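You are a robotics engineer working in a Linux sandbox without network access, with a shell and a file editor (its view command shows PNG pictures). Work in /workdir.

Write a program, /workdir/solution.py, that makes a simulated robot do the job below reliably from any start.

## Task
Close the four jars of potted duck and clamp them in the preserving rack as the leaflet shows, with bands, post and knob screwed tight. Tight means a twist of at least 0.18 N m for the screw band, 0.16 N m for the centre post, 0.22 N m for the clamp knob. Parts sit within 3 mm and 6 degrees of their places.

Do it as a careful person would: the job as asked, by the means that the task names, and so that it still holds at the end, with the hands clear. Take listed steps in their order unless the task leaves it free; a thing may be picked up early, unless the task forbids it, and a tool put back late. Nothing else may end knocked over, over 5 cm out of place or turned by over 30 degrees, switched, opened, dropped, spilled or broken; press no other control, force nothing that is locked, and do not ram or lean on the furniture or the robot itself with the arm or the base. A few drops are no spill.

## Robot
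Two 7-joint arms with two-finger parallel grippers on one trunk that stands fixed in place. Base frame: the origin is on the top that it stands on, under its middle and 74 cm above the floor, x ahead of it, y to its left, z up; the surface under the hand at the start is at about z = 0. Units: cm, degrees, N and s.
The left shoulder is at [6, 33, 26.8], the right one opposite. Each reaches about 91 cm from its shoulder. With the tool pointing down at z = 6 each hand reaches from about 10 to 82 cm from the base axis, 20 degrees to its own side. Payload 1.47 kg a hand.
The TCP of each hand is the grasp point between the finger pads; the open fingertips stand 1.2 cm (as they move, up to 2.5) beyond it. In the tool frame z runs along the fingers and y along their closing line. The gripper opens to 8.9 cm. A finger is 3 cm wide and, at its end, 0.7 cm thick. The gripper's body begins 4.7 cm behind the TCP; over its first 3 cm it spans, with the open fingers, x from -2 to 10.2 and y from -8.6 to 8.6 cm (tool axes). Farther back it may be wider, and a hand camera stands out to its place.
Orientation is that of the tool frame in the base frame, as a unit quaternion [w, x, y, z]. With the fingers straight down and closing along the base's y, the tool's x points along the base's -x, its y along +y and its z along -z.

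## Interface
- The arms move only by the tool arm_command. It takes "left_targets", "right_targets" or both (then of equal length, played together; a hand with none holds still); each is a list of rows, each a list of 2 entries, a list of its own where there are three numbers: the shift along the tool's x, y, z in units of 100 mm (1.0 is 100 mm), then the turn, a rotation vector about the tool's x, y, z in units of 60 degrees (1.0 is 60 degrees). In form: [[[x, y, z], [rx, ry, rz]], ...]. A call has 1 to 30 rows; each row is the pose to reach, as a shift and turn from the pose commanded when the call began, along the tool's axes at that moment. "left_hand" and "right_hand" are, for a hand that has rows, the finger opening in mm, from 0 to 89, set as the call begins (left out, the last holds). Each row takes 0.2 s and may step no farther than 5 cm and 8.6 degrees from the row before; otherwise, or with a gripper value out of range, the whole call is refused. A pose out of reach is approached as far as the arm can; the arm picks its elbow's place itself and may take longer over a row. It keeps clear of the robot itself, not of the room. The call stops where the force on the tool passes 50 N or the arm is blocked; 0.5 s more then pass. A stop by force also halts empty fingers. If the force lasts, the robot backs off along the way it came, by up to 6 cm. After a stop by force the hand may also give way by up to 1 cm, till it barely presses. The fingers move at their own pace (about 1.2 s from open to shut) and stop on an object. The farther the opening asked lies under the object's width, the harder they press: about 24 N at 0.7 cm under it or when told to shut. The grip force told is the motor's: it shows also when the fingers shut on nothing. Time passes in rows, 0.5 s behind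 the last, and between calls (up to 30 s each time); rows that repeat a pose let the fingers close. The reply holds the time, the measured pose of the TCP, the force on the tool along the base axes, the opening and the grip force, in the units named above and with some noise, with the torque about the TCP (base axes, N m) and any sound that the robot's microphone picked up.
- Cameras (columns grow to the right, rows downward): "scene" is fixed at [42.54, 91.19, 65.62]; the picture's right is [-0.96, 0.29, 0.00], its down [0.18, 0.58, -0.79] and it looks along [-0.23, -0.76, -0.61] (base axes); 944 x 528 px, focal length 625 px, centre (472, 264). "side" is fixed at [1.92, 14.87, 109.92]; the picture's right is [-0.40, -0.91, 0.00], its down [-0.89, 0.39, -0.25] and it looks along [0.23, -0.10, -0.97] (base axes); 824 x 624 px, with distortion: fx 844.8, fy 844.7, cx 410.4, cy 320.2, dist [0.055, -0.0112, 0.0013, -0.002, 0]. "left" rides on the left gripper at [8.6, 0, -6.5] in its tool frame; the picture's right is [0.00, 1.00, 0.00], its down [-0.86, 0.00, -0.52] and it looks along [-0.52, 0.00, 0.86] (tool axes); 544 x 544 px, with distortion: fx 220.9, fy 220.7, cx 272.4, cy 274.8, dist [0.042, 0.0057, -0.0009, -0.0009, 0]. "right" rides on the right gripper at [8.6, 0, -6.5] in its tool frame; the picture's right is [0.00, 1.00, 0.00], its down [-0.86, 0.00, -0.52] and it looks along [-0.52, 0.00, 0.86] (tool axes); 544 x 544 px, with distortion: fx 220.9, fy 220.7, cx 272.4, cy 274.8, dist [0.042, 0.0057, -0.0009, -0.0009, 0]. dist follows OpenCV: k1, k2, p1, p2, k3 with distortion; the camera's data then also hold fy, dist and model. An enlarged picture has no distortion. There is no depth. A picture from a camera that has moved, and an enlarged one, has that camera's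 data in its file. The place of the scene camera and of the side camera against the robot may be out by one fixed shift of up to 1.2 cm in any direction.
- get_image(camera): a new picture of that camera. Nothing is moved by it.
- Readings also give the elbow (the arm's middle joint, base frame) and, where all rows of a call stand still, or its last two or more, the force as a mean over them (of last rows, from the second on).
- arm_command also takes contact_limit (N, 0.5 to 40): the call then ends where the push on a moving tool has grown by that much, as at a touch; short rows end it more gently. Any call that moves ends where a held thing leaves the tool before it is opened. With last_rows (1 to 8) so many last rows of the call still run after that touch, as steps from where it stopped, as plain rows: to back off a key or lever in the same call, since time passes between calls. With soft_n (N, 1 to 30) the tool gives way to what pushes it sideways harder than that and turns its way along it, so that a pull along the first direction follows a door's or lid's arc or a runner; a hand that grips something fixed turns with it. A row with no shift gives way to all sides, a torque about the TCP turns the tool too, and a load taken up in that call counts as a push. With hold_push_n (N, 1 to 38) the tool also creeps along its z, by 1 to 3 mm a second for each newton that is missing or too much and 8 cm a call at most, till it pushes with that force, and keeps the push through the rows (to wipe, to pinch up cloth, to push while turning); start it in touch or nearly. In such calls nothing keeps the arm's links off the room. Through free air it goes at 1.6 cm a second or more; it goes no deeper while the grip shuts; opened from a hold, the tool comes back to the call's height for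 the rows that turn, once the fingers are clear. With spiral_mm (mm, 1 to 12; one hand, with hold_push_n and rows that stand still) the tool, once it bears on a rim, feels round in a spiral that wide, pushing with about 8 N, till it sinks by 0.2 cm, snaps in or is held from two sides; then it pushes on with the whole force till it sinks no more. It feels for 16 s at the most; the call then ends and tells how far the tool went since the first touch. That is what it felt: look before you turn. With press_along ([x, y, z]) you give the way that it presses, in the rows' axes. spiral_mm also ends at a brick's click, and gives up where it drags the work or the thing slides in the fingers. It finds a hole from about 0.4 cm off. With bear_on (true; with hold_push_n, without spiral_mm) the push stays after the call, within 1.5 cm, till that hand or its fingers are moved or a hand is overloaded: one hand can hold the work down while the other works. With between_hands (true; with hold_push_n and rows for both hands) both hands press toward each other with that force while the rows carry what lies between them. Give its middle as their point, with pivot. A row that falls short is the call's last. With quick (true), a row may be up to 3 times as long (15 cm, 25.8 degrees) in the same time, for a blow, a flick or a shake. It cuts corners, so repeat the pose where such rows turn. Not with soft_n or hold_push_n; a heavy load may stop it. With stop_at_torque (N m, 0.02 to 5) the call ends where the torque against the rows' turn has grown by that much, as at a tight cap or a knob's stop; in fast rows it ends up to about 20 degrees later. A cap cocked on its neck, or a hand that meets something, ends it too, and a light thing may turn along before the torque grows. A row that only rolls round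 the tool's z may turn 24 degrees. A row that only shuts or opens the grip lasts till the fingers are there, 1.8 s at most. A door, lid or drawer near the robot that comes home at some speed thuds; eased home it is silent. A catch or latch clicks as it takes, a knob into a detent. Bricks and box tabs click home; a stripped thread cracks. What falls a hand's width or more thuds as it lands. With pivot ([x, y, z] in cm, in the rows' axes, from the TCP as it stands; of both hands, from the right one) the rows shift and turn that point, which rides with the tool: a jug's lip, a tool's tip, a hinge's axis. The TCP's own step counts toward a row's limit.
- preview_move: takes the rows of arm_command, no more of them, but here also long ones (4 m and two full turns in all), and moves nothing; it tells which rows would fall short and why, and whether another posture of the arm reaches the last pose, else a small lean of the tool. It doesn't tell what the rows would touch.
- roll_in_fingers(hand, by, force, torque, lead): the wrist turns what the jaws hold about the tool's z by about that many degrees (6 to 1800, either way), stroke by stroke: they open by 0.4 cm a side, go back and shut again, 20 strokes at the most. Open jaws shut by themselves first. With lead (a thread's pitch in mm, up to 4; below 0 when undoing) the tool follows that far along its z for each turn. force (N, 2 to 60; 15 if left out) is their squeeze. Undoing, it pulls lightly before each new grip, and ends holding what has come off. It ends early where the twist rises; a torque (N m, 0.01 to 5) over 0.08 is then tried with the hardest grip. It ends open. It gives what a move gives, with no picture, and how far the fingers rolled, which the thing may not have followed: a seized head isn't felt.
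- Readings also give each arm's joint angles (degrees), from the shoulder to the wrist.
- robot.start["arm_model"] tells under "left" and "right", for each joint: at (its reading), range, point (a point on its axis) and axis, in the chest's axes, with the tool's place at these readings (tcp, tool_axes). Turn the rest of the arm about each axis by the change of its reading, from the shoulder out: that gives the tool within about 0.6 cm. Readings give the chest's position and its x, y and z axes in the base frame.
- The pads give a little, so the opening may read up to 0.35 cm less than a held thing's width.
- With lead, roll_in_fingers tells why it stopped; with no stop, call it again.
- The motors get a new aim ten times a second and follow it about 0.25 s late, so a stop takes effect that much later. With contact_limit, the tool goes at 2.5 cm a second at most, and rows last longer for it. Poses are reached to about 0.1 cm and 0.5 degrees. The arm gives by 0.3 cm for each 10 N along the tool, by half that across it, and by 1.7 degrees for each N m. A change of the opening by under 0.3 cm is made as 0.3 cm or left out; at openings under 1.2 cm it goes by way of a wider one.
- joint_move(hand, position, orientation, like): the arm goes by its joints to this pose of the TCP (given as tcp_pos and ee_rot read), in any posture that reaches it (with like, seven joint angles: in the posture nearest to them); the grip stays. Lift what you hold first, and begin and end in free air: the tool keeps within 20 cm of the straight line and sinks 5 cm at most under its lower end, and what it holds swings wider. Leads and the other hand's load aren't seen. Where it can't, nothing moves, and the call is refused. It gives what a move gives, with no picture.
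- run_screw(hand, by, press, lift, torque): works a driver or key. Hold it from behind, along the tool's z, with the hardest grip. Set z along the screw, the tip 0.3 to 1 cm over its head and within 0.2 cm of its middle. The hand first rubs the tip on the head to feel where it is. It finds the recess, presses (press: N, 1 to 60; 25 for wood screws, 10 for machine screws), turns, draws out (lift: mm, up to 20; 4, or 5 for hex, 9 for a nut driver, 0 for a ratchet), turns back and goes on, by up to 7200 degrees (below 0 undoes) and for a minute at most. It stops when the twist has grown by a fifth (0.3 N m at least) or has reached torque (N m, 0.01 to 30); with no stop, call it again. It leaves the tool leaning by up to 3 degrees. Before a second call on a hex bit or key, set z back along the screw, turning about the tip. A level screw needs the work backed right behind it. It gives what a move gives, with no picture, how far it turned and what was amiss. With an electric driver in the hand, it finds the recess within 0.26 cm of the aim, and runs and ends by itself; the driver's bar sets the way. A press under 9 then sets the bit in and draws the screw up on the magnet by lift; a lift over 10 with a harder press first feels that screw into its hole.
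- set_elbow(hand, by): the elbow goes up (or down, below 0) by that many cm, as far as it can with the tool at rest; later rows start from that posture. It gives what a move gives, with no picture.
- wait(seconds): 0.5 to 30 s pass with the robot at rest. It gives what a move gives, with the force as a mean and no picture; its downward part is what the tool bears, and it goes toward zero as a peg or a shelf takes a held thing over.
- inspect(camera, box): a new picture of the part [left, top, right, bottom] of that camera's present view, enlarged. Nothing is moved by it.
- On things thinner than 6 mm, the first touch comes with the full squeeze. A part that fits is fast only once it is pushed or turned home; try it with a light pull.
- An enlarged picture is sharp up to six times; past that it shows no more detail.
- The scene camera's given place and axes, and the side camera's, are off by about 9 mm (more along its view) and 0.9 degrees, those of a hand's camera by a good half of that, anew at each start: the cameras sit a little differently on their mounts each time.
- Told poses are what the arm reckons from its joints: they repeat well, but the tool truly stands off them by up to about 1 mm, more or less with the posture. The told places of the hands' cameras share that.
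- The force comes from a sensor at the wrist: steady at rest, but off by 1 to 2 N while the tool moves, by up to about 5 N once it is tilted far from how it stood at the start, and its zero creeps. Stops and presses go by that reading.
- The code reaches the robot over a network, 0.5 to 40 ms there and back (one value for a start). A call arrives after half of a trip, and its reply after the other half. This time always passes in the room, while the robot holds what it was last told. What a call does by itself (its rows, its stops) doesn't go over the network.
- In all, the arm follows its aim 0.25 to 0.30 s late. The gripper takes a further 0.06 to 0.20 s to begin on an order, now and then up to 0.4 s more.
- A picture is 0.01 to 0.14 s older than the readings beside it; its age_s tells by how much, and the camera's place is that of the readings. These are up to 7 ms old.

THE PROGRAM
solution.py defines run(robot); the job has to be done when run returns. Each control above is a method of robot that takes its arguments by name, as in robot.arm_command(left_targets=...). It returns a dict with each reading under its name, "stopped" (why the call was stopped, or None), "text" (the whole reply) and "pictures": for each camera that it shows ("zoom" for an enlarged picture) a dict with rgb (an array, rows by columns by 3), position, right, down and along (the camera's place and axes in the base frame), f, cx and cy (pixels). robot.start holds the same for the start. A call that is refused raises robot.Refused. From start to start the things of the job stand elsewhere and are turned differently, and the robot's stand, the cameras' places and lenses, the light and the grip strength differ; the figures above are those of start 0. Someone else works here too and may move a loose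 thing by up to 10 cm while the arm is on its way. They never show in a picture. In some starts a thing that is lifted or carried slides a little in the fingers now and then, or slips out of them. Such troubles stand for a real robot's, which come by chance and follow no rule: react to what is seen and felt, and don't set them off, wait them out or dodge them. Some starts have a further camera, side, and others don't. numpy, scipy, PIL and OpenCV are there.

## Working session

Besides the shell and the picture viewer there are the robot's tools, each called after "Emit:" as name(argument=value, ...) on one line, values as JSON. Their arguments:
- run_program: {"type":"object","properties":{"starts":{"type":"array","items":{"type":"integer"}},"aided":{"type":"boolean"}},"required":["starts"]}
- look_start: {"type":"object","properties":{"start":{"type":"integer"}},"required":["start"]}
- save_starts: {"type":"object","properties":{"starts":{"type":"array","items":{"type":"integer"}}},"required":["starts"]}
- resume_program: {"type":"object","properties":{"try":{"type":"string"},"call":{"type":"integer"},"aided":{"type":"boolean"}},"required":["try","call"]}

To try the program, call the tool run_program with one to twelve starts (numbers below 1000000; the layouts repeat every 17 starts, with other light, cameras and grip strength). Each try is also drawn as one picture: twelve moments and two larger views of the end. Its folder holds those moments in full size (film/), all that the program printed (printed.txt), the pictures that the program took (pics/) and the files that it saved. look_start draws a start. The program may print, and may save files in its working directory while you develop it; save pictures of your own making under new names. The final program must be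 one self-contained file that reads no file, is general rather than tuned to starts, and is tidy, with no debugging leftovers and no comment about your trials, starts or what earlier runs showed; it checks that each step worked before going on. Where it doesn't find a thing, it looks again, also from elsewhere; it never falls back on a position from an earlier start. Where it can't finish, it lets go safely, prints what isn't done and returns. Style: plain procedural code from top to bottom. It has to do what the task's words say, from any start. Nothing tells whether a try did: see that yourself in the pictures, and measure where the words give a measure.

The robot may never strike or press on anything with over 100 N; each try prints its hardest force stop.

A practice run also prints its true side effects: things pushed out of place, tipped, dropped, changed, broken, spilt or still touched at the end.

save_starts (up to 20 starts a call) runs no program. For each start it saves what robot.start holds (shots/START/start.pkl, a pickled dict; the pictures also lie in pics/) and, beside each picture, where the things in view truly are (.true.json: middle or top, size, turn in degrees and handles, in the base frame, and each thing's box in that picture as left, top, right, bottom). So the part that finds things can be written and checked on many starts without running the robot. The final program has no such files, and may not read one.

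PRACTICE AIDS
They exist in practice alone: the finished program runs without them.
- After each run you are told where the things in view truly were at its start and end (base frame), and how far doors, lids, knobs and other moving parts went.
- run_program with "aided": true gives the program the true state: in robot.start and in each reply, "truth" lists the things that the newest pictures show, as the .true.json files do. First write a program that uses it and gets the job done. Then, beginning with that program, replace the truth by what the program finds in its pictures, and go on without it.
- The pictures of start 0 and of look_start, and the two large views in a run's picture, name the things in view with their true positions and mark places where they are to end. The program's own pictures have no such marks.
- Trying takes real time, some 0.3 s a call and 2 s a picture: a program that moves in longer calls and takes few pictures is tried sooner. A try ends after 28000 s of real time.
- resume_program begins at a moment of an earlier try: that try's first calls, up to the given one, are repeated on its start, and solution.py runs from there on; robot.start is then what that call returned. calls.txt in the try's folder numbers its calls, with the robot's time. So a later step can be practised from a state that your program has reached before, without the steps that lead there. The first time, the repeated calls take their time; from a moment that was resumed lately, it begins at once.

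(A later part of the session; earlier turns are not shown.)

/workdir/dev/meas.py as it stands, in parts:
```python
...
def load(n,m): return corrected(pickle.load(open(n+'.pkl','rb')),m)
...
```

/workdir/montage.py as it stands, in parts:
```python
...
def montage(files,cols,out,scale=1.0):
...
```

Emit:
run_program(starts=[0,1,2,3,4,5,6,7,8,9,10,11], aided=true)

```text
start 0: the program ran to its end; ended at 14 s after 32 calls; force stops 0; side effects: none; picture: runs/010_start0/film.png
truly, at the start (base frame, cm): preserving rack middle [31.8, 17.0, 1.0], turned -80.0 degrees; potted duck jar middle [19.6, 44.8, 4.5], turned -24.0 degrees; glass lid middle [15.9, -2.9, 0.8], turned -113.0 degrees; potted duck jar middle [23.8, 35.9, 4.5], turned 32.0 degrees; glass lid middle [1.3, -19.5, 0.7], turned 138.0 degrees; potted duck jar middle [35.7, 37.2, 4.5], turned 81.0 degrees; glass lid middle [21.2, -16.6, 1.6], turned -90.0 degrees; potted duck jar middle [20.3, 53.6, 4.5], turned 46.0 degrees; glass lid middle [13.0, -14.0, 0.7], turned 157.0 degrees; hold-down cross middle [38.8, -6.0, 1.8], turned -90.0 degrees; screw band middle [28.2, -1.0, 2.0], turned 90.0 degrees; screw band middle [28.2, -8.8, 2.0], turned 90.0 degrees; screw band middle [28.9, -21.0, 2.0], turned -159.0 degrees; screw band middle [40.0, -29.0, 1.7], turned -127.0 degrees; centre post middle [35.4, 53.7, 6.4], turned 84.0 degrees; clamp knob middle [27.4, -29.3, 1.1], turned -120.0 degrees
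truly, at the end (base frame, cm): preserving rack middle [31.8, 17.0, 1.0], turned -80.0 degrees; potted duck jar middle [19.6, 44.8, 4.5], turned -24.0 degrees; glass lid middle [15.9, -2.9, 0.8], turned -113.0 degrees; potted duck jar middle [23.8, 35.9, 4.5], turned 32.0 degrees; glass lid middle [1.3, -19.5, 0.7], turned 138.0 degrees; potted duck jar middle [35.7, 37.2, 4.5], turned 81.0 degrees; glass lid middle [21.2, -16.6, 1.6], turned -90.0 degrees; potted duck jar middle [20.3, 53.6, 4.5], turned 46.0 degrees; glass lid middle [13.0, -14.0, 0.7], turned 157.0 degrees; hold-down cross middle [38.8, -6.0, 1.8], turned -90.0 degrees; screw band middle [28.2, -1.0, 2.0], turned 90.0 degrees; screw band middle [28.2, -8.8, 2.0], turned 90.0 degrees; screw band middle [28.9, -21.0, 2.0], turned -159.0 degrees; screw band middle [40.0, -29.0, 1.7], turned -127.0 degrees; centre post middle [35.4, 53.7, 6.4], turned 84.0 degrees; clamp knob middle [27.4, -29.3, 1.1], turned -120.0 degrees
right 3.5 [-155.  -95.   -4.  122.    0.  161. -154.] [-51.2, -83.0, 18.2, 134.6, 28.9, 117.6, -32.0] [21.0, -24.98, 37.98] None
left 7.2 [-143.  -96.   -6.  118.    0.  166. -142.] [-13.4, -71.5, 21.8, 134.9, 22.0, 103.6, 3.2] [21.0, 20.05, 37.97] None
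left 10.3 [-65. -39.  -1. 127.   9.  88. -66.] [-63.2, -39.0, -2.3, 127.1, 7.8, 87.7, -65.1] [21.0, 57.98, 37.98] None
right 13.7 [ 74. -21.  -1. 114. -10.  84.  74.] [71.2, -20.9, 1.4, 113.9, -9.3, 84.1, 73.1] [20.96, 1.99, 38.0] None

start 1: the program ran to its end; ended at 12 s after 32 calls; force stops 0; side effects: none; picture: runs/010_start1/film.png
truly, at the start (base frame, cm): preserving rack middle [35.6, 20.1, 1.0], turned -85.0 degrees; potted duck jar middle [30.6, 62.7, 4.1], turned 48.0 degrees; glass lid middle [17.2, -4.4, 0.7], turned -97.0 degrees; potted duck jar middle [23.4, 53.3, 4.5], turned -132.0 degrees; glass lid middle [31.6, -17.4, 1.6], turned -113.0 degrees; potted duck jar middle [22.2, 39.2, 4.5], turned -40.0 degrees; glass lid middle [14.0, 2.8, 0.7], turned -146.0 degrees; potted duck jar middle [30.7, 50.5, 4.5], turned 176.0 degrees; glass lid middle [6.6, -18.8, 0.7], turned 147.0 degrees; hold-down cross middle [44.3, -1.3, 1.8], turned -90.0 degrees; screw band middle [39.8, -24.0, 1.8], turned -152.0 degrees; screw band middle [33.7, -4.1, 2.0], turned 90.0 degrees; screw band middle [40.0, -13.8, 2.0], turned -93.0 degrees; screw band middle [50.3, -24.1, 1.6], turned 163.0 degrees; centre post middle [40.4, 55.7, 6.4], turned 82.0 degrees; clamp knob middle [48.0, -14.5, 2.0], turned 117.0 degrees
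truly, at the end (base frame, cm): preserving rack middle [35.6, 20.1, 1.0], turned -85.0 degrees; potted duck jar middle [30.6, 62.7, 4.1], turned 48.0 degrees; glass lid middle [17.2, -4.4, 0.7], turned -97.0 degrees; potted duck jar middle [23.4, 53.3, 4.5], turned -132.0 degrees; glass lid middle [31.6, -17.4, 1.6], turned -113.0 degrees; potted duck jar middle [22.2, 39.2, 4.5], turned -40.0 degrees; glass lid middle [14.0, 2.8, 0.7], turned -146.0 degrees; potted duck jar middle [30.7, 50.5, 4.5], turned 176.0 degrees; glass lid middle [6.6, -18.8, 0.7], turned 147.0 degrees; hold-down cross middle [44.3, -1.3, 1.8], turned -90.0 degrees; screw band middle [39.8, -24.0, 1.8], turned -152.0 degrees; screw band middle [33.7, -4.1, 2.0], turned 90.0 degrees; screw band middle [40.0, -13.8, 2.0], turned -93.0 degrees; screw band middle [50.3, -24.1, 1.6], turned 163.0 degrees; centre post middle [40.4, 55.7, 6.4], turned 82.0 degrees; clamp knob middle [48.0, -14.5, 2.0], turned 117.0 degrees
right 2.9 [-155.  -95.   -4.  122.    0.  161. -154.] [-51.0, -82.9, 18.2, 134.7, 28.7, 117.5, -31.6] [20.95, -25.03, 37.94] None
left 6.0 [-143.  -96.   -6.  118.    0.  166. -142.] [-13.6, -71.8, 21.8, 135.0, 22.2, 103.6, 2.9] [20.98, 19.96, 37.99] None
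left 9.0 [-65. -39.  -1. 127.   9.  88. -66.] [-63.1, -39.1, -2.2, 127.0, 7.8, 87.7, -65.0] [21.05, 57.96, 38.08] None
right 12.3 [ 74. -21.  -1. 114. -10.  84.  74.] [71.2, -21.0, 1.3, 114.1, -9.2, 83.9, 73.1] [21.0, 2.01, 38.02] None

start 2: the program ran to its end; ended at 14 s after 32 calls; force stops 0; side effects: none; picture: runs/010_start2/film.png
truly, at the start (base frame, cm): preserving rack middle [34.3, 7.8, 1.0], turned -87.0 degrees; potted duck jar middle [23.0, 42.7, 4.5], turned -66.0 degrees; glass lid middle [13.5, -15.7, 0.7], turned -152.0 degrees; potted duck jar middle [37.1, 23.6, 4.5], turned -157.0 degrees; glass lid middle [26.2, -18.8, 1.6], turned -90.0 degrees; potted duck jar middle [41.1, 36.6, 4.5], turned -40.0 degrees; glass lid middle [31.4, -33.7, 1.6], turned 26.0 degrees; potted duck jar middle [20.6, 34.4, 4.2], turned -153.0 degrees; glass lid middle [17.3, -23.6, 0.7], turned 2.0 degrees; hold-down cross middle [43.8, -16.0, 1.8], turned -90.0 degrees; screw band middle [32.0, -8.7, 2.0], turned -71.0 degrees; screw band middle [33.2, -18.8, 2.0], turned 90.0 degrees; screw band middle [42.3, -28.8, 2.0], turned 37.0 degrees; screw band middle [40.9, -37.4, 2.0], turned -71.0 degrees; centre post middle [38.5, 44.0, 6.4], turned 93.0 degrees; clamp knob middle [49.8, -34.5, 2.0], turned -101.0 degrees
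truly, at the end (base frame, cm): preserving rack middle [34.3, 7.8, 1.0], turned -87.0 degrees; potted duck jar middle [23.0, 42.7, 4.5], turned -66.0 degrees; glass lid middle [13.5, -15.7, 0.7], turned -152.0 degrees; potted duck jar middle [37.1, 23.6, 4.5], turned -157.0 degrees; glass lid middle [26.2, -18.8, 1.6], turned -90.0 degrees; potted duck jar middle [41.1, 36.6, 4.5], turned -40.0 degrees; glass lid middle [31.4, -33.7, 1.6], turned 26.0 degrees; potted duck jar middle [20.6, 34.4, 4.2], turned -153.0 degrees; glass lid middle [17.3, -23.6, 0.7], turned 2.0 degrees; hold-down cross middle [43.8, -16.0, 1.8], turned -90.0 degrees; screw band middle [32.0, -8.7, 2.0], turned -71.0 degrees; screw band middle [33.2, -18.8, 2.0], turned 90.0 degrees; screw band middle [42.3, -28.8, 2.0], turned 37.0 degrees; screw band middle [40.9, -37.4, 2.0], turned -71.0 degrees; centre post middle [38.5, 44.0, 6.4], turned 93.0 degrees; clamp knob middle [49.8, -34.5, 2.0], turned -101.0 degrees
right 3.2 [-155.  -95.   -4.  122.    0.  161. -154.] [-50.9, -82.8, 18.3, 134.6, 28.7, 117.3, -31.7] [21.02, -25.03, 37.99] None
left 7.1 [-143.  -96.   -6.  118.    0.  166. -142.] [-14.8, -72.1, 22.0, 134.8, 22.6, 104.2, 2.1] [20.98, 19.99, 37.96] None
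left 10.1 [-65. -39.  -1. 127.   9.  88. -66.] [-63.4, -39.0, -2.0, 127.0, 7.9, 87.8, -65.1] [21.02, 57.95, 38.02] None
right 13.4 [ 74. -21.  -1. 114. -10.  84.  74.] [71.2, -20.7, 1.2, 113.8, -9.1, 84.1, 73.1] [21.01, 2.07, 37.94] None

start 3: the program ran to its end; ended at 13 s after 32 calls; force stops 0; side effects: none; picture: runs/010_start3/film.png
truly, at the start (base frame, cm): preserving rack middle [39.5, 10.3, 1.0], turned -90.0 degrees; potted duck jar middle [23.8, 40.3, 4.5], turned -37.0 degrees; glass lid middle [26.2, -6.0, 1.6], turned -90.0 degrees; potted duck jar middle [34.3, 36.3, 4.5], turned -134.0 degrees; glass lid middle [15.6, -4.7, 0.7], turned 48.0 degrees; potted duck jar middle [45.6, 36.2, 4.1], turned 70.0 degrees; glass lid middle [23.2, -21.9, 1.6], turned 93.0 degrees; potted duck jar middle [41.7, 26.9, 4.5], turned -32.0 degrees; glass lid middle [8.9, -14.1, 0.7], turned -125.0 degrees; hold-down cross middle [43.8, -11.0, 1.8], turned -90.0 degrees; screw band middle [33.2, -6.0, 2.0], turned 90.0 degrees; screw band middle [30.6, -32.2, 2.0], turned 55.0 degrees; screw band middle [33.2, -21.6, 2.0], turned 90.0 degrees; screw band middle [40.9, -30.7, 2.0], turned 34.0 degrees; centre post middle [37.5, 46.8, 6.4], turned 97.0 degrees; clamp knob middle [52.0, -30.1, 1.1], turned 62.0 degrees
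truly, at the end (base frame, cm): preserving rack middle [39.5, 10.3, 1.0], turned -90.0 degrees; potted duck jar middle [23.8, 40.3, 4.5], turned -37.0 degrees; glass lid middle [26.2, -6.0, 1.6], turned -90.0 degrees; potted duck jar middle [34.3, 36.3, 4.5], turned -134.0 degrees; glass lid middle [15.6, -4.7, 0.7], turned 48.0 degrees; potted duck jar middle [45.6, 36.2, 4.1], turned 70.0 degrees; glass lid middle [23.2, -21.9, 1.6], turned 93.0 degrees; potted duck jar middle [41.7, 26.9, 4.5], turned -32.0 degrees; glass lid middle [8.9, -14.1, 0.7], turned -125.0 degrees; hold-down cross middle [43.8, -11.0, 1.8], turned -90.0 degrees; screw band middle [33.2, -6.0, 2.0], turned 90.0 degrees; screw band middle [30.6, -32.2, 2.0], turned 55.0 degrees; screw band middle [33.2, -21.6, 2.0], turned 90.0 degrees; screw band middle [40.9, -30.7, 2.0], turned 34.0 degrees; centre post middle [37.5, 46.8, 6.4], turned 97.0 degrees; clamp knob middle [52.0, -30.1, 1.1], turned 62.0 degrees
right 3.3 [-155.  -95.   -4.  122.    0.  161. -154.] [-26.1, -75.6, 17.3, 136.8, 21.0, 107.0, -11.9] [21.04, -24.95, 37.97] None
left 7.3 [-143.  -96.   -6.  118.    0.  166. -142.] [-13.8, -71.5, 21.9, 134.8, 22.1, 103.7, 2.9] [21.01, 20.03, 38.02] None
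left 9.7 [-65. -39.  -1. 127.   9.  88. -66.] [-63.1, -39.1, -2.5, 127.3, 7.8, 87.6, -65.2] [20.95, 58.02, 37.95] None
right 12.6 [ 74. -21.  -1. 114. -10.  84.  74.] [71.4, -20.7, 1.1, 113.8, -9.1, 84.1, 73.2] [21.0, 2.08, 37.98] None

start 4: the program ran to its end; ended at 14 s after 32 calls; force stops 0; side effects: none; picture: runs/010_start4/film.png
truly, at the start (base frame, cm): preserving rack middle [35.2, 15.9, 1.0], turned -97.0 degrees; potted duck jar middle [32.0, 43.9, 4.5], turned -101.0 degrees; glass lid middle [26.2, -1.0, 1.6], turned -90.0 degrees; potted duck jar middle [32.8, 58.4, 4.1], turned -108.0 degrees; glass lid middle [24.1, -11.6, 1.6], turned -137.0 degrees; potted duck jar middle [29.7, 34.9, 4.5], turned 2.0 degrees; glass lid middle [18.7, -0.7, 0.7], turned 10.0 degrees; potted duck jar middle [41.4, 32.0, 4.5], turned -127.0 degrees; glass lid middle [14.9, -21.4, 0.7], turned -144.0 degrees; hold-down cross middle [43.8, -6.0, 1.8], turned -90.0 degrees; screw band middle [48.8, -24.2, 2.0], turned 58.0 degrees; screw band middle [33.2, -8.8, 2.0], turned 90.0 degrees; screw band middle [33.2, -16.6, 2.0], turned 90.0 degrees; screw band middle [31.3, -28.8, 1.8], turned -154.0 degrees; centre post middle [39.8, 53.0, 6.4], turned 90.0 degrees; clamp knob middle [43.9, -16.5, 2.0], turned 153.0 degrees
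truly, at the end (base frame, cm): preserving rack middle [35.2, 15.9, 1.0], turned -97.0 degrees; potted duck jar middle [32.0, 43.9, 4.5], turned -101.0 degrees; glass lid middle [26.2, -1.0, 1.6], turned -90.0 degrees; potted duck jar middle [32.8, 58.4, 4.1], turned -108.0 degrees; glass lid middle [24.1, -11.6, 1.6], turned -137.0 degrees; potted duck jar middle [29.7, 34.9, 4.5], turned 2.0 degrees; glass lid middle [18.7, -0.7, 0.7], turned 10.0 degrees; potted duck jar middle [41.4, 32.0, 4.5], turned -127.0 degrees; glass lid middle [14.9, -21.4, 0.7], turned -144.0 degrees; hold-down cross middle [43.8, -6.0, 1.8], turned -90.0 degrees; screw band middle [48.8, -24.2, 2.0], turned 58.0 degrees; screw band middle [33.2, -8.8, 2.0], turned 90.0 degrees; screw band middle [33.2, -16.6, 2.0], turned 90.0 degrees; screw band middle [31.3, -28.8, 1.8], turned -154.0 degrees; centre post middle [39.8, 53.0, 6.4], turned 90.0 degrees; clamp knob middle [43.9, -16.5, 2.0], turned 153.0 degrees
right 3.0 [-155.  -95.   -4.  122.    0.  161. -154.] [-51.2, -83.0, 18.1, 134.6, 28.9, 117.5, -31.9] [20.99, -25.04, 38.01] None
left 7.0 [-143.  -96.   -6.  118.    0.  166. -142.] [-14.6, -72.0, 22.0, 134.8, 22.5, 103.9, 2.2] [21.04, 20.0, 38.0] None
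left 10.1 [-65. -39.  -1. 127.   9.  88. -66.] [-62.4, -39.1, -2.7, 127.2, 7.4, 87.5, -64.8] [21.04, 57.99, 37.98] None
right 13.5 [ 74. -21.  -1. 114. -10.  84.  74.] [71.1, -20.8, 1.3, 113.9, -9.0, 84.2, 73.1] [20.98, 2.0, 38.0] None

start 5: the program ran to its end; ended at 13 s after 32 calls; force stops 0; side effects: none; picture: runs/010_start5/film.png
truly, at the start (base frame, cm): preserving rack middle [36.5, 22.2, 1.0], turned -83.0 degrees; potted duck jar middle [39.5, 51.0, 4.5], turned -167.0 degrees; glass lid middle [16.7, -5.5, 0.7], turned -43.0 degrees; potted duck jar middle [28.4, 46.6, 4.5], turned 160.0 degrees; glass lid middle [26.3, -12.1, 1.6], turned -171.0 degrees; potted duck jar middle [28.7, 60.0, 4.5], turned -179.0 degrees; glass lid middle [6.4, -13.7, 0.7], turned 103.0 degrees; potted duck jar middle [37.5, 40.5, 4.5], turned -130.0 degrees; glass lid middle [10.8, 5.1, 0.7], turned 127.0 degrees; hold-down cross middle [43.8, -1.0, 1.8], turned -90.0 degrees; screw band middle [32.6, 5.9, 2.0], turned -95.0 degrees; screw band middle [51.8, -12.4, 1.7], turned 67.0 degrees; screw band middle [33.2, -11.6, 2.0], turned 90.0 degrees; screw band middle [46.4, -22.7, 2.0], turned -103.0 degrees; centre post middle [39.8, 58.0, 6.4], turned 90.0 degrees; clamp knob middle [35.9, -20.2, 2.0], turned 154.0 degrees
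truly, at the end (base frame, cm): preserving rack middle [36.5, 22.2, 1.0], turned -83.0 degrees; potted duck jar middle [39.5, 51.0, 4.5], turned -167.0 degrees; glass lid middle [16.7, -5.5, 0.7], turned -43.0 degrees; potted duck jar middle [28.4, 46.6, 4.5], turned 160.0 degrees; glass lid middle [26.3, -12.1, 1.6], turned -171.0 degrees; potted duck jar middle [28.7, 60.0, 4.5], turned -179.0 degrees; glass lid middle [6.4, -13.7, 0.7], turned 103.0 degrees; potted duck jar middle [37.5, 40.5, 4.5], turned -130.0 degrees; glass lid middle [10.8, 5.1, 0.7], turned 127.0 degrees; hold-down cross middle [43.8, -1.0, 1.8], turned -90.0 degrees; screw band middle [32.6, 5.9, 2.0], turned -95.0 degrees; screw band middle [51.8, -12.4, 1.7], turned 67.0 degrees; screw band middle [33.2, -11.6, 2.0], turned 90.0 degrees; screw band middle [46.4, -22.7, 2.0], turned -103.0 degrees; centre post middle [39.8, 58.0, 6.4], turned 90.0 degrees; clamp knob middle [35.9, -20.2, 2.0], turned 154.0 degrees
right 3.1 [-155.  -95.   -4.  122.    0.  161. -154.] [-51.1, -83.1, 18.2, 134.7, 28.9, 117.4, -31.6] [21.01, -25.01, 37.97] None
left 7.0 [-143.  -96.   -6.  118.    0.  166. -142.] [-13.4, -71.7, 21.7, 135.0, 22.1, 103.5, 3.1] [21.01, 20.03, 37.97] None
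left 9.5 [-65. -39.  -1. 127.   9.  88. -66.] [-63.6, -38.7, -2.0, 126.8, 7.9, 88.0, -65.2] [20.97, 58.06, 38.03] None
right 12.9 [ 74. -21.  -1. 114. -10.  84.  74.] [71.0, -21.0, 1.5, 114.2, -9.1, 83.8, 73.3] [20.99, 2.05, 37.94] None

start 6: the program ran to its end; ended at 14 s after 32 calls; force stops 0; side effects: none; picture: runs/010_start6/film.png
truly, at the start (base frame, cm): preserving rack middle [33.8, 10.2, 1.0], turned -85.0 degrees; potted duck jar middle [26.0, 48.7, 4.5], turned 31.0 degrees; glass lid middle [21.9, -5.8, 1.2], turned -82.0 degrees; potted duck jar middle [25.1, 30.3, 4.5], turned 94.0 degrees; glass lid middle [25.8, -22.8, 1.6], turned -155.0 degrees; potted duck jar middle [46.5, 28.0, 4.2], turned -165.0 degrees; glass lid middle [8.3, -16.9, 0.7], turned 79.0 degrees; potted duck jar middle [34.4, 27.8, 4.5], turned 142.0 degrees; glass lid middle [15.9, -24.8, 0.7], turned -35.0 degrees; hold-down cross middle [43.8, -11.0, 1.8], turned -90.0 degrees; screw band middle [33.2, -6.0, 2.0], turned 90.0 degrees; screw band middle [33.2, -13.8, 2.0], turned 90.0 degrees; screw band middle [48.6, -33.4, 1.7], turned -5.0 degrees; screw band middle [33.2, -29.4, 2.0], turned 90.0 degrees; centre post middle [39.8, 48.0, 6.4], turned 90.0 degrees; clamp knob middle [40.5, -29.1, 2.0], turned 118.0 degrees
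truly, at the end (base frame, cm): preserving rack middle [33.8, 10.2, 1.0], turned -85.0 degrees; potted duck jar middle [26.0, 48.7, 4.5], turned 31.0 degrees; glass lid middle [21.9, -5.8, 1.2], turned -82.0 degrees; potted duck jar middle [25.1, 30.3, 4.5], turned 94.0 degrees; glass lid middle [25.8, -22.8, 1.6], turned -155.0 degrees; potted duck jar middle [46.5, 28.0, 4.2], turned -165.0 degrees; glass lid middle [8.3, -16.9, 0.7], turned 79.0 degrees; potted duck jar middle [34.4, 27.8, 4.5], turned 142.0 degrees; glass lid middle [15.9, -24.8, 0.7], turned -35.0 degrees; hold-down cross middle [43.8, -11.0, 1.8], turned -90.0 degrees; screw band middle [33.2, -6.0, 2.0], turned 90.0 degrees; screw band middle [33.2, -13.8, 2.0], turned 90.0 degrees; screw band middle [48.6, -33.4, 1.7], turned -5.0 degrees; screw band middle [33.2, -29.4, 2.0], turned 90.0 degrees; centre post middle [39.8, 48.0, 6.4], turned 90.0 degrees; clamp knob middle [40.5, -29.1, 2.0], turned 118.0 degrees
right 3.3 [-155.  -95.   -4.  122.    0.  161. -154.] [-51.1, -83.0, 18.3, 134.7, 28.9, 117.4, -31.6] [21.05, -24.98, 37.97] None
left 7.3 [-143.  -96.   -6.  118.    0.  166. -142.] [-14.1, -71.9, 22.1, 134.9, 22.3, 103.8, 2.8] [20.95, 19.95, 37.94] None
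left 10.5 [-65. -39.  -1. 127.   9.  88. -66.] [-63.4, -39.0, -2.1, 127.0, 7.9, 87.8, -65.3] [21.04, 57.97, 38.06] None
right 14.0 [ 74. -21.  -1. 114. -10.  84.  74.] [71.2, -20.8, 1.2, 113.9, -9.0, 84.0, 73.2] [21.03, 2.05, 38.0] None

start 7: the program ran to its end; ended at 12 s after 32 calls; force stops 0; side effects: none; picture: runs/010_start7/film.png
truly, at the start (base frame, cm): preserving rack middle [40.2, 23.7, 1.0], turned -178.0 degrees; potted duck jar middle [29.0, 63.2, 4.2], turned 62.0 degrees; glass lid middle [25.8, -4.0, 1.6], turned 39.0 degrees; potted duck jar middle [28.7, 49.3, 4.5], turned 16.0 degrees; glass lid middle [8.4, -16.3, 0.7], turned -138.0 degrees; potted duck jar middle [38.8, 51.0, 4.5], turned -70.0 degrees; glass lid middle [11.4, 0.9, 0.7], turned 14.0 degrees; potted duck jar middle [36.2, 40.6, 4.5], turned 58.0 degrees; glass lid middle [25.9, -15.5, 1.6], turned 129.0 degrees; hold-down cross middle [43.8, -1.0, 1.8], turned -90.0 degrees; screw band middle [33.2, 4.0, 2.0], turned 90.0 degrees; screw band middle [33.2, -3.8, 2.0], turned 90.0 degrees; screw band middle [33.2, -11.6, 2.0], turned 90.0 degrees; screw band middle [50.0, -20.5, 2.0], turned 90.0 degrees; centre post middle [39.8, 58.0, 6.4], turned 90.0 degrees; clamp knob middle [42.1, -12.0, 2.0], turned 134.0 degrees
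truly, at the end (base frame, cm): preserving rack middle [40.2, 23.7, 1.0], turned -178.0 degrees; potted duck jar middle [29.0, 63.2, 4.2], turned 62.0 degrees; glass lid middle [25.8, -4.0, 1.6], turned 39.0 degrees; potted duck jar middle [28.7, 49.3, 4.5], turned 16.0 degrees; glass lid middle [8.4, -16.3, 0.7], turned -138.0 degrees; potted duck jar middle [38.8, 51.0, 4.5], turned -70.0 degrees; glass lid middle [11.4, 0.9, 0.7], turned 14.0 degrees; potted duck jar middle [36.2, 40.6, 4.5], turned 58.0 degrees; glass lid middle [25.9, -15.5, 1.6], turned 129.0 degrees; hold-down cross middle [43.8, -1.0, 1.8], turned -90.0 degrees; screw band middle [33.2, 4.0, 2.0], turned 90.0 degrees; screw band middle [33.2, -3.8, 2.0], turned 90.0 degrees; screw band middle [33.2, -11.6, 2.0], turned 90.0 degrees; screw band middle [50.0, -20.5, 2.0], turned 90.0 degrees; centre post middle [39.8, 58.0, 6.4], turned 90.0 degrees; clamp knob middle [42.1, -12.0, 2.0], turned 134.0 degrees
right 2.9 [-155.  -95.   -4.  122.    0.  161. -154.] [-51.1, -82.9, 18.2, 134.6, 28.9, 117.5, -31.8] [21.02, -25.03, 37.98] None
left 6.8 [-143.  -96.   -6.  118.    0.  166. -142.] [-14.5, -72.1, 21.9, 134.9, 22.5, 103.9, 2.3] [20.98, 20.02, 38.0] None
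left 9.1 [-65. -39.  -1. 127.   9.  88. -66.] [-63.2, -39.0, -2.3, 127.1, 7.7, 87.7, -65.2] [20.97, 58.01, 37.97] None
right 12.3 [ 74. -21.  -1. 114. -10.  84.  74.] [70.8, -21.0, 1.7, 114.2, -9.2, 83.8, 73.1] [21.02, 2.04, 37.98] None

start 8: the program ran to its end; ended at 14 s after 32 calls; force stops 0; side effects: none; picture: runs/010_start8/film.png
truly, at the start (base frame, cm): preserving rack middle [33.6, 10.7, 1.0], turned -91.0 degrees; potted duck jar middle [24.8, 39.5, 4.5], turned -159.0 degrees; glass lid middle [26.2, -6.0, 1.6], turned -90.0 degrees; potted duck jar middle [26.6, 27.9, 4.5], turned 97.0 degrees; glass lid middle [23.3, -13.1, 1.6], turned 147.0 degrees; potted duck jar middle [42.9, 40.6, 4.5], turned -64.0 degrees; glass lid middle [11.9, -15.2, 0.7], turned -120.0 degrees; potted duck jar middle [40.7, 28.1, 4.5], turned -8.0 degrees; glass lid middle [13.9, -4.8, 0.7], turned 172.0 degrees; hold-down cross middle [43.8, -11.0, 1.8], turned -90.0 degrees; screw band middle [33.2, -6.0, 2.0], turned 90.0 degrees; screw band middle [33.2, -13.8, 2.0], turned 90.0 degrees; screw band middle [33.2, -21.6, 2.0], turned 90.0 degrees; screw band middle [33.2, -29.4, 2.0], turned 90.0 degrees; centre post middle [39.8, 48.0, 6.4], turned 90.0 degrees; clamp knob middle [39.5, -31.7, 2.0], turned 177.0 degrees
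truly, at the end (base frame, cm): preserving rack middle [33.6, 10.7, 1.0], turned -91.0 degrees; potted duck jar middle [24.8, 39.5, 4.5], turned -159.0 degrees; glass lid middle [26.2, -6.0, 1.6], turned -90.0 degrees; potted duck jar middle [26.6, 27.9, 4.5], turned 97.0 degrees; glass lid middle [23.3, -13.1, 1.6], turned 147.0 degrees; potted duck jar middle [42.9, 40.6, 4.5], turned -64.0 degrees; glass lid middle [11.9, -15.2, 0.7], turned -120.0 degrees; potted duck jar middle [40.7, 28.1, 4.5], turned -8.0 degrees; glass lid middle [13.9, -4.8, 0.7], turned 172.0 degrees; hold-down cross middle [43.8, -11.0, 1.8], turned -90.0 degrees; screw band middle [33.2, -6.0, 2.0], turned 90.0 degrees; screw band middle [33.2, -13.8, 2.0], turned 90.0 degrees; screw band middle [33.2, -21.6, 2.0], turned 90.0 degrees; screw band middle [33.2, -29.4, 2.0], turned 90.0 degrees; centre post middle [39.8, 48.0, 6.4], turned 90.0 degrees; clamp knob middle [39.5, -31.7, 2.0], turned 177.0 degrees
right 3.7 [-155.  -95.   -4.  122.    0.  161. -154.] [-51.1, -83.1, 18.3, 134.6, 28.9, 117.4, -31.8] [21.01, -24.98, 37.99] None
left 7.7 [-143.  -96.   -6.  118.    0.  166. -142.] [-13.5, -71.7, 22.0, 135.0, 22.1, 103.5, 3.2] [20.97, 19.97, 37.94] None
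left 10.1 [-65. -39.  -1. 127.   9.  88. -66.] [-63.2, -38.9, -2.5, 127.1, 7.9, 87.7, -65.2] [20.94, 58.09, 37.96] None
right 13.5 [ 74. -21.  -1. 114. -10.  84.  74.] [71.0, -20.9, 1.4, 114.0, -9.2, 83.9, 73.2] [21.03, 2.05, 37.99] None

start 9: the program ran to its end; ended at 12 s after 32 calls; force stops 0; side effects: none; picture: runs/010_start9/film.png
truly, at the start (base frame, cm): preserving rack middle [36.7, 6.4, 1.0], turned -92.0 degrees; potted duck jar middle [21.2, 35.4, 4.2], turned 10.0 degrees; glass lid middle [22.3, -20.1, 1.4], turned 108.0 degrees; potted duck jar middle [31.6, 32.6, 4.5], turned 5.0 degrees; glass lid middle [15.3, -9.7, 0.7], turned -18.0 degrees; potted duck jar middle [42.4, 34.4, 4.5], turned -32.0 degrees; glass lid middle [26.2, -26.6, 1.6], turned -90.0 degrees; potted duck jar middle [43.7, 25.6, 4.5], turned -117.0 degrees; glass lid middle [22.1, -35.2, 1.3], turned 171.0 degrees; hold-down cross middle [43.8, -16.0, 1.8], turned -90.0 degrees; screw band middle [33.2, -11.0, 2.0], turned 90.0 degrees; screw band middle [33.2, -18.8, 2.0], turned 90.0 degrees; screw band middle [33.2, -26.6, 2.0], turned 90.0 degrees; screw band middle [33.2, -34.4, 2.0], turned 90.0 degrees; centre post middle [39.8, 43.0, 6.4], turned 90.0 degrees; clamp knob middle [43.3, -35.5, 2.0], turned 161.0 degrees
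truly, at the end (base frame, cm): preserving rack middle [36.7, 6.4, 1.0], turned -92.0 degrees; potted duck jar middle [21.2, 35.4, 4.2], turned 10.0 degrees; glass lid middle [22.3, -20.1, 1.4], turned 108.0 degrees; potted duck jar middle [31.6, 32.6, 4.5], turned 5.0 degrees; glass lid middle [15.3, -9.7, 0.7], turned -18.0 degrees; potted duck jar middle [42.4, 34.4, 4.5], turned -32.0 degrees; glass lid middle [26.2, -26.6, 1.6], turned -90.0 degrees; potted duck jar middle [43.7, 25.6, 4.5], turned -117.0 degrees; glass lid middle [22.1, -35.2, 1.3], turned 171.0 degrees; hold-down cross middle [43.8, -16.0, 1.8], turned -90.0 degrees; screw band middle [33.2, -11.0, 2.0], turned 90.0 degrees; screw band middle [33.2, -18.8, 2.0], turned 90.0 degrees; screw band middle [33.2, -26.6, 2.0], turned 90.0 degrees; screw band middle [33.2, -34.4, 2.0], turned 90.0 degrees; centre post middle [39.8, 43.0, 6.4], turned 90.0 degrees; clamp knob middle [43.3, -35.5, 2.0], turned 161.0 degrees
right 3.2 [-155.  -95.   -4.  122.    0.  161. -154.] [-51.3, -82.9, 18.4, 134.6, 28.9, 117.5, -31.8] [21.06, -25.01, 37.98] None
left 7.0 [-143.  -96.   -6.  118.    0.  166. -142.] [-14.3, -71.8, 21.9, 134.9, 22.4, 103.9, 2.4] [21.01, 20.04, 37.94] None
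left 9.1 [-65. -39.  -1. 127.   9.  88. -66.] [-63.2, -39.0, -2.4, 127.1, 7.6, 87.8, -65.0] [20.9, 58.05, 37.99] None
right 12.4 [ 74. -21.  -1. 114. -10.  84.  74.] [71.1, -20.9, 1.3, 114.0, -9.2, 83.9, 73.0] [20.99, 2.05, 38.02] None

start 10: the program ran to its end; ended at 14 s after 32 calls; force stops 0; side effects: none; picture: runs/010_start10/film.png
truly, at the start (base frame, cm): preserving rack middle [35.4, 12.8, 1.0], turned 82.0 degrees; potted duck jar middle [25.2, 39.8, 4.5], turned 163.0 degrees; glass lid middle [26.2, -6.0, 1.6], turned -90.0 degrees; potted duck jar middle [24.8, 30.6, 4.5], turned -111.0 degrees; glass lid middle [15.2, -9.8, 0.7], turned 62.0 degrees; potted duck jar middle [38.4, 41.3, 4.5], turned -69.0 degrees; glass lid middle [18.2, -18.2, 0.7], turned 42.0 degrees; potted duck jar middle [46.3, 33.3, 4.1], turned 16.0 degrees; glass lid middle [17.0, -28.7, 0.7], turned -179.0 degrees; hold-down cross middle [43.8, -11.0, 1.8], turned -90.0 degrees; screw band middle [33.2, -6.0, 2.0], turned 90.0 degrees; screw band middle [42.8, -23.9, 2.0], turned -159.0 degrees; screw band middle [34.1, -23.5, 2.0], turned -61.0 degrees; screw band middle [36.3, -32.7, 2.0], turned -154.0 degrees; centre post middle [39.3, 48.3, 6.4], turned 91.0 degrees; clamp knob middle [52.2, -27.9, 1.1], turned 76.0 degrees
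truly, at the end (base frame, cm): preserving rack middle [35.4, 12.8, 1.0], turned 82.0 degrees; potted duck jar middle [25.2, 39.8, 4.5], turned 163.0 degrees; glass lid middle [26.2, -6.0, 1.6], turned -90.0 degrees; potted duck jar middle [24.8, 30.6, 4.5], turned -111.0 degrees; glass lid middle [15.2, -9.8, 0.7], turned 62.0 degrees; potted duck jar middle [38.4, 41.3, 4.5], turned -69.0 degrees; glass lid middle [18.2, -18.2, 0.7], turned 42.0 degrees; potted duck jar middle [46.3, 33.3, 4.1], turned 16.0 degrees; glass lid middle [17.0, -28.7, 0.7], turned -179.0 degrees; hold-down cross middle [43.8, -11.0, 1.8], turned -90.0 degrees; screw band middle [33.2, -6.0, 2.0], turned 90.0 degrees; screw band middle [42.8, -23.9, 2.0], turned -159.0 degrees; screw band middle [34.1, -23.5, 2.0], turned -61.0 degrees; screw band middle [36.3, -32.7, 2.0], turned -154.0 degrees; centre post middle [39.3, 48.3, 6.4], turned 91.0 degrees; clamp knob middle [52.2, -27.9, 1.1], turned 76.0 degrees
right 3.4 [-155.  -95.   -4.  122.    0.  161. -154.] [-51.1, -83.1, 18.2, 134.7, 29.0, 117.5, -31.8] [21.05, -24.96, 37.98] None
left 7.5 [-143.  -96.   -6.  118.    0.  166. -142.] [-12.4, -71.3, 21.7, 135.0, 21.7, 103.2, 3.9] [21.0, 19.97, 37.99] None
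left 10.2 [-65. -39.  -1. 127.   9.  88. -66.] [-63.2, -38.9, -2.3, 127.0, 7.8, 87.8, -65.3] [20.98, 58.01, 37.99] None
right 13.7 [ 74. -21.  -1. 114. -10.  84.  74.] [70.8, -21.2, 1.6, 114.3, -9.0, 83.8, 72.9] [20.95, 1.98, 37.96] None

start 11: the program ran to its end; ended at 14 s after 32 calls; force stops 0; side effects: none; picture: runs/010_start11/film.png
truly, at the start (base frame, cm): preserving rack middle [33.4, 10.7, 1.0], turned -96.0 degrees; potted duck jar middle [24.0, 47.8, 4.5], turned 78.0 degrees; glass lid middle [26.1, -8.5, 1.6], turned 174.0 degrees; potted duck jar middle [46.8, 38.5, 4.1], turned -179.0 degrees; glass lid middle [17.1, -19.5, 0.7], turned 30.0 degrees; potted duck jar middle [32.6, 50.5, 4.5], turned 150.0 degrees; glass lid middle [24.9, -28.7, 1.6], turned 180.0 degrees; potted duck jar middle [21.1, 35.5, 4.2], turned -170.0 degrees; glass lid middle [11.7, -6.7, 0.7], turned 96.0 degrees; hold-down cross middle [51.3, -25.4, 1.8], turned 167.0 degrees; screw band middle [33.2, -6.0, 2.0], turned 90.0 degrees; screw band middle [33.2, -13.8, 2.0], turned 90.0 degrees; screw band middle [33.2, -21.6, 2.0], turned 90.0 degrees; screw band middle [37.6, -32.5, 2.0], turned 149.0 degrees; centre post middle [40.6, 47.0, 6.4], turned 85.0 degrees; clamp knob middle [39.1, -25.0, 2.0], turned 0.0 degrees
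truly, at the end (base frame, cm): preserving rack middle [33.4, 10.7, 1.0], turned -96.0 degrees; potted duck jar middle [24.0, 47.8, 4.5], turned 78.0 degrees; glass lid middle [26.1, -8.5, 1.6], turned 174.0 degrees; potted duck jar middle [46.8, 38.5, 4.1], turned -179.0 degrees; glass lid middle [17.1, -19.5, 0.7], turned 30.0 degrees; potted duck jar middle [32.6, 50.5, 4.5], turned 150.0 degrees; glass lid middle [24.9, -28.7, 1.6], turned 180.0 degrees; potted duck jar middle [21.1, 35.5, 4.2], turned -170.0 degrees; glass lid middle [11.7, -6.7, 0.7], turned 96.0 degrees; hold-down cross middle [51.3, -25.4, 1.8], turned 167.0 degrees; screw band middle [33.2, -6.0, 2.0], turned 90.0 degrees; screw band middle [33.2, -13.8, 2.0], turned 90.0 degrees; screw band middle [33.2, -21.6, 2.0], turned 90.0 degrees; screw band middle [37.6, -32.5, 2.0], turned 149.0 degrees; centre post middle [40.6, 47.0, 6.4], turned 85.0 degrees; clamp knob middle [39.1, -25.0, 2.0], turned 0.0 degrees
right 3.3 [-155.  -95.   -4.  122.    0.  161. -154.] [-51.1, -83.1, 18.0, 134.7, 28.9, 117.4, -31.8] [20.97, -25.05, 38.0] None
left 7.2 [-143.  -96.   -6.  118.    0.  166. -142.] [-13.8, -71.8, 22.0, 135.0, 22.2, 103.6, 2.9] [20.99, 19.96, 37.95] None
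left 10.2 [-65. -39.  -1. 127.   9.  88. -66.] [-63.2, -39.2, -2.1, 127.2, 7.7, 87.7, -65.0] [21.01, 57.91, 38.04] None
right 13.4 [ 74. -21.  -1. 114. -10.  84.  74.] [71.0, -21.0, 1.3, 114.1, -9.0, 84.0, 73.1] [21.0, 2.01, 37.99] None
```

```bash
ls -la --time-style=full-iso /workdir/runs/*/survey.pkl
```

```text
-rw-r--r-- 1 agent agent 24878705 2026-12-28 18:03:10.591527007 +0000 /workdir/runs/010_start0/survey.pkl
-rw-r--r-- 1 agent agent 24878705 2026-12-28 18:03:00.779526649 +0000 /workdir/runs/010_start1/survey.pkl
-rw-r--r-- 1 agent agent 24878705 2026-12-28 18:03:02.647526717 +0000 /workdir/runs/010_start10/survey.pkl
-rw-r--r-- 1 agent agent 24878705 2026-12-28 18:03:14.787527161 +0000 /workdir/runs/010_start11/survey.pkl
-rw-r--r-- 1 agent agent 24878705 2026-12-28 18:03:24.955527532 +0000 /workdir/runs/010_start2/survey.pkl
-rw-r--r-- 1 agent agent 24878705 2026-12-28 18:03:00.503526639 +0000 /workdir/runs/010_start3/survey.pkl
-rw-r--r-- 1 agent agent 24878705 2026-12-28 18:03:23.107527465 +0000 /workdir/runs/010_start4/survey.pkl
-rw-r--r-- 1 agent agent 24878705 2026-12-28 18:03:00.975526656 +0000 /workdir/runs/010_start5/survey.pkl
-rw-r--r-- 1 agent agent 24878705 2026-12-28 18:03:11.739527049 +0000 /workdir/runs/010_start6/survey.pkl
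-rw-r--r-- 1 agent agent 24878705 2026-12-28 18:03:23.563527482 +0000 /workdir/runs/010_start7/survey.pkl
-rw-r--r-- 1 agent agent 24878705 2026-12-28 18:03:27.771527635 +0000 /workdir/runs/010_start8/survey.pkl
-rw-r--r-- 1 agent agent 24878705 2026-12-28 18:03:12.947527094 +0000 /workdir/runs/010_start9/survey.pkl
```

```bash
cd /workdir && cat > /tmp/a.py <<'EOF'
import pickle,sys,cv2,numpy as np
sys.path.insert(0,'.'); from montage import montage
ims=[]
for s in range(12):
    d=pickle.load(open(f'runs/010_start{s}/survey.pkl','rb'))
    for k in (1,0):
        ims.append(d[k]['full']['rgb'][:340,:,::-1].copy())
montage(ims,4,'v/m1.png',0.85)
d=pickle.load(open(f'runs/010_start3/survey.pkl','rb'))
for t in d[1]['tiles']: print({k:v for k,v in t.items() if k!='rgb'},t['rgb'].shape)
print({k:v for k,v in d[1]['full'].items() if k!='rgb'})
montage([t['rgb'][:,:,::-1].copy() for t in d[1]['tiles']],3,'v/m2.png')
EOF
python /tmp/a.py
```

```text
{'position': array([28.42, 20.02, 45.84]), 'right': array([ 0.0022, -1.    , -0.001 ]), 'down': array([-0.9323, -0.0024,  0.3617]), 'along': array([-3.617e-01,  2.000e-04, -9.323e-01]), 'f': 679.7, 'cx': 778.7, 'cy': 785.8, 'age_s': 0.042} (544, 544, 3)
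{'position': array([28.42, 20.02, 45.83]), 'right': array([ 0.002, -1.   , -0.001]), 'down': array([-0.9323, -0.0022,  0.3619]), 'along': array([-3.619e-01,  2.000e-04, -9.323e-01]), 'f': 641.9, 'cx': 272.5, 'cy': 745.7, 'age_s': 0.049} (544, 544, 3)
{'position': array([28.42, 20.02, 45.83]), 'right': array([ 0.0018, -1.    , -0.001 ]), 'down': array([-0.9323, -0.002 ,  0.3619]), 'along': array([-3.619e-01,  3.000e-04, -9.323e-01]), 'f': 676.6, 'cx': -233.4, 'cy': 784.2, 'age_s': 0.056} (544, 544, 3)
{'position': array([28.42, 20.02, 45.83]), 'right': array([ 1.6e-03, -1.0e+00, -9.0e-04]), 'down': array([-0.9323, -0.0018,  0.3619]), 'along': array([-3.619e-01,  3.000e-04, -9.323e-01]), 'f': 641.9, 'cx': 745.7, 'cy': 327.4, 'age_s': 0.029} (544, 544, 3)
{'position': array([28.42, 20.02, 45.83]), 'right': array([ 1.5e-03, -1.0e+00, -9.0e-04]), 'down': array([-0.9323, -0.0017,  0.3619]), 'along': array([-3.619e-01,  4.000e-04, -9.323e-01]), 'f': 637.8, 'cx': 272.8, 'cy': 327.5, 'age_s': 0.026} (544, 544, 3)
{'position': array([28.42, 20.02, 45.83]), 'right': array([ 1.4e-03, -1.0e+00, -9.0e-04]), 'down': array([-0.9323, -0.0016,  0.3619]), 'along': array([-3.619e-01,  4.000e-04, -9.323e-01]), 'f': 641.1, 'cx': -201.0, 'cy': 327.4, 'age_s': 0.033} (544, 544, 3)
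{'position': array([28.42, 20.02, 45.86]), 'right': array([ 0.0024, -1.    , -0.0011]), 'down': array([-0.9325, -0.0026,  0.3614]), 'along': array([-3.614e-01,  2.000e-04, -9.325e-01]), 'f': 220.9, 'cx': 272.4, 'cy': 274.8, 'fy': 220.7, 'dist': array([ 0.042 ,  0.0057, -0.0009, -0.0009,  0.    ]), 'model': 'radial', 'age_s': 0.035}
```

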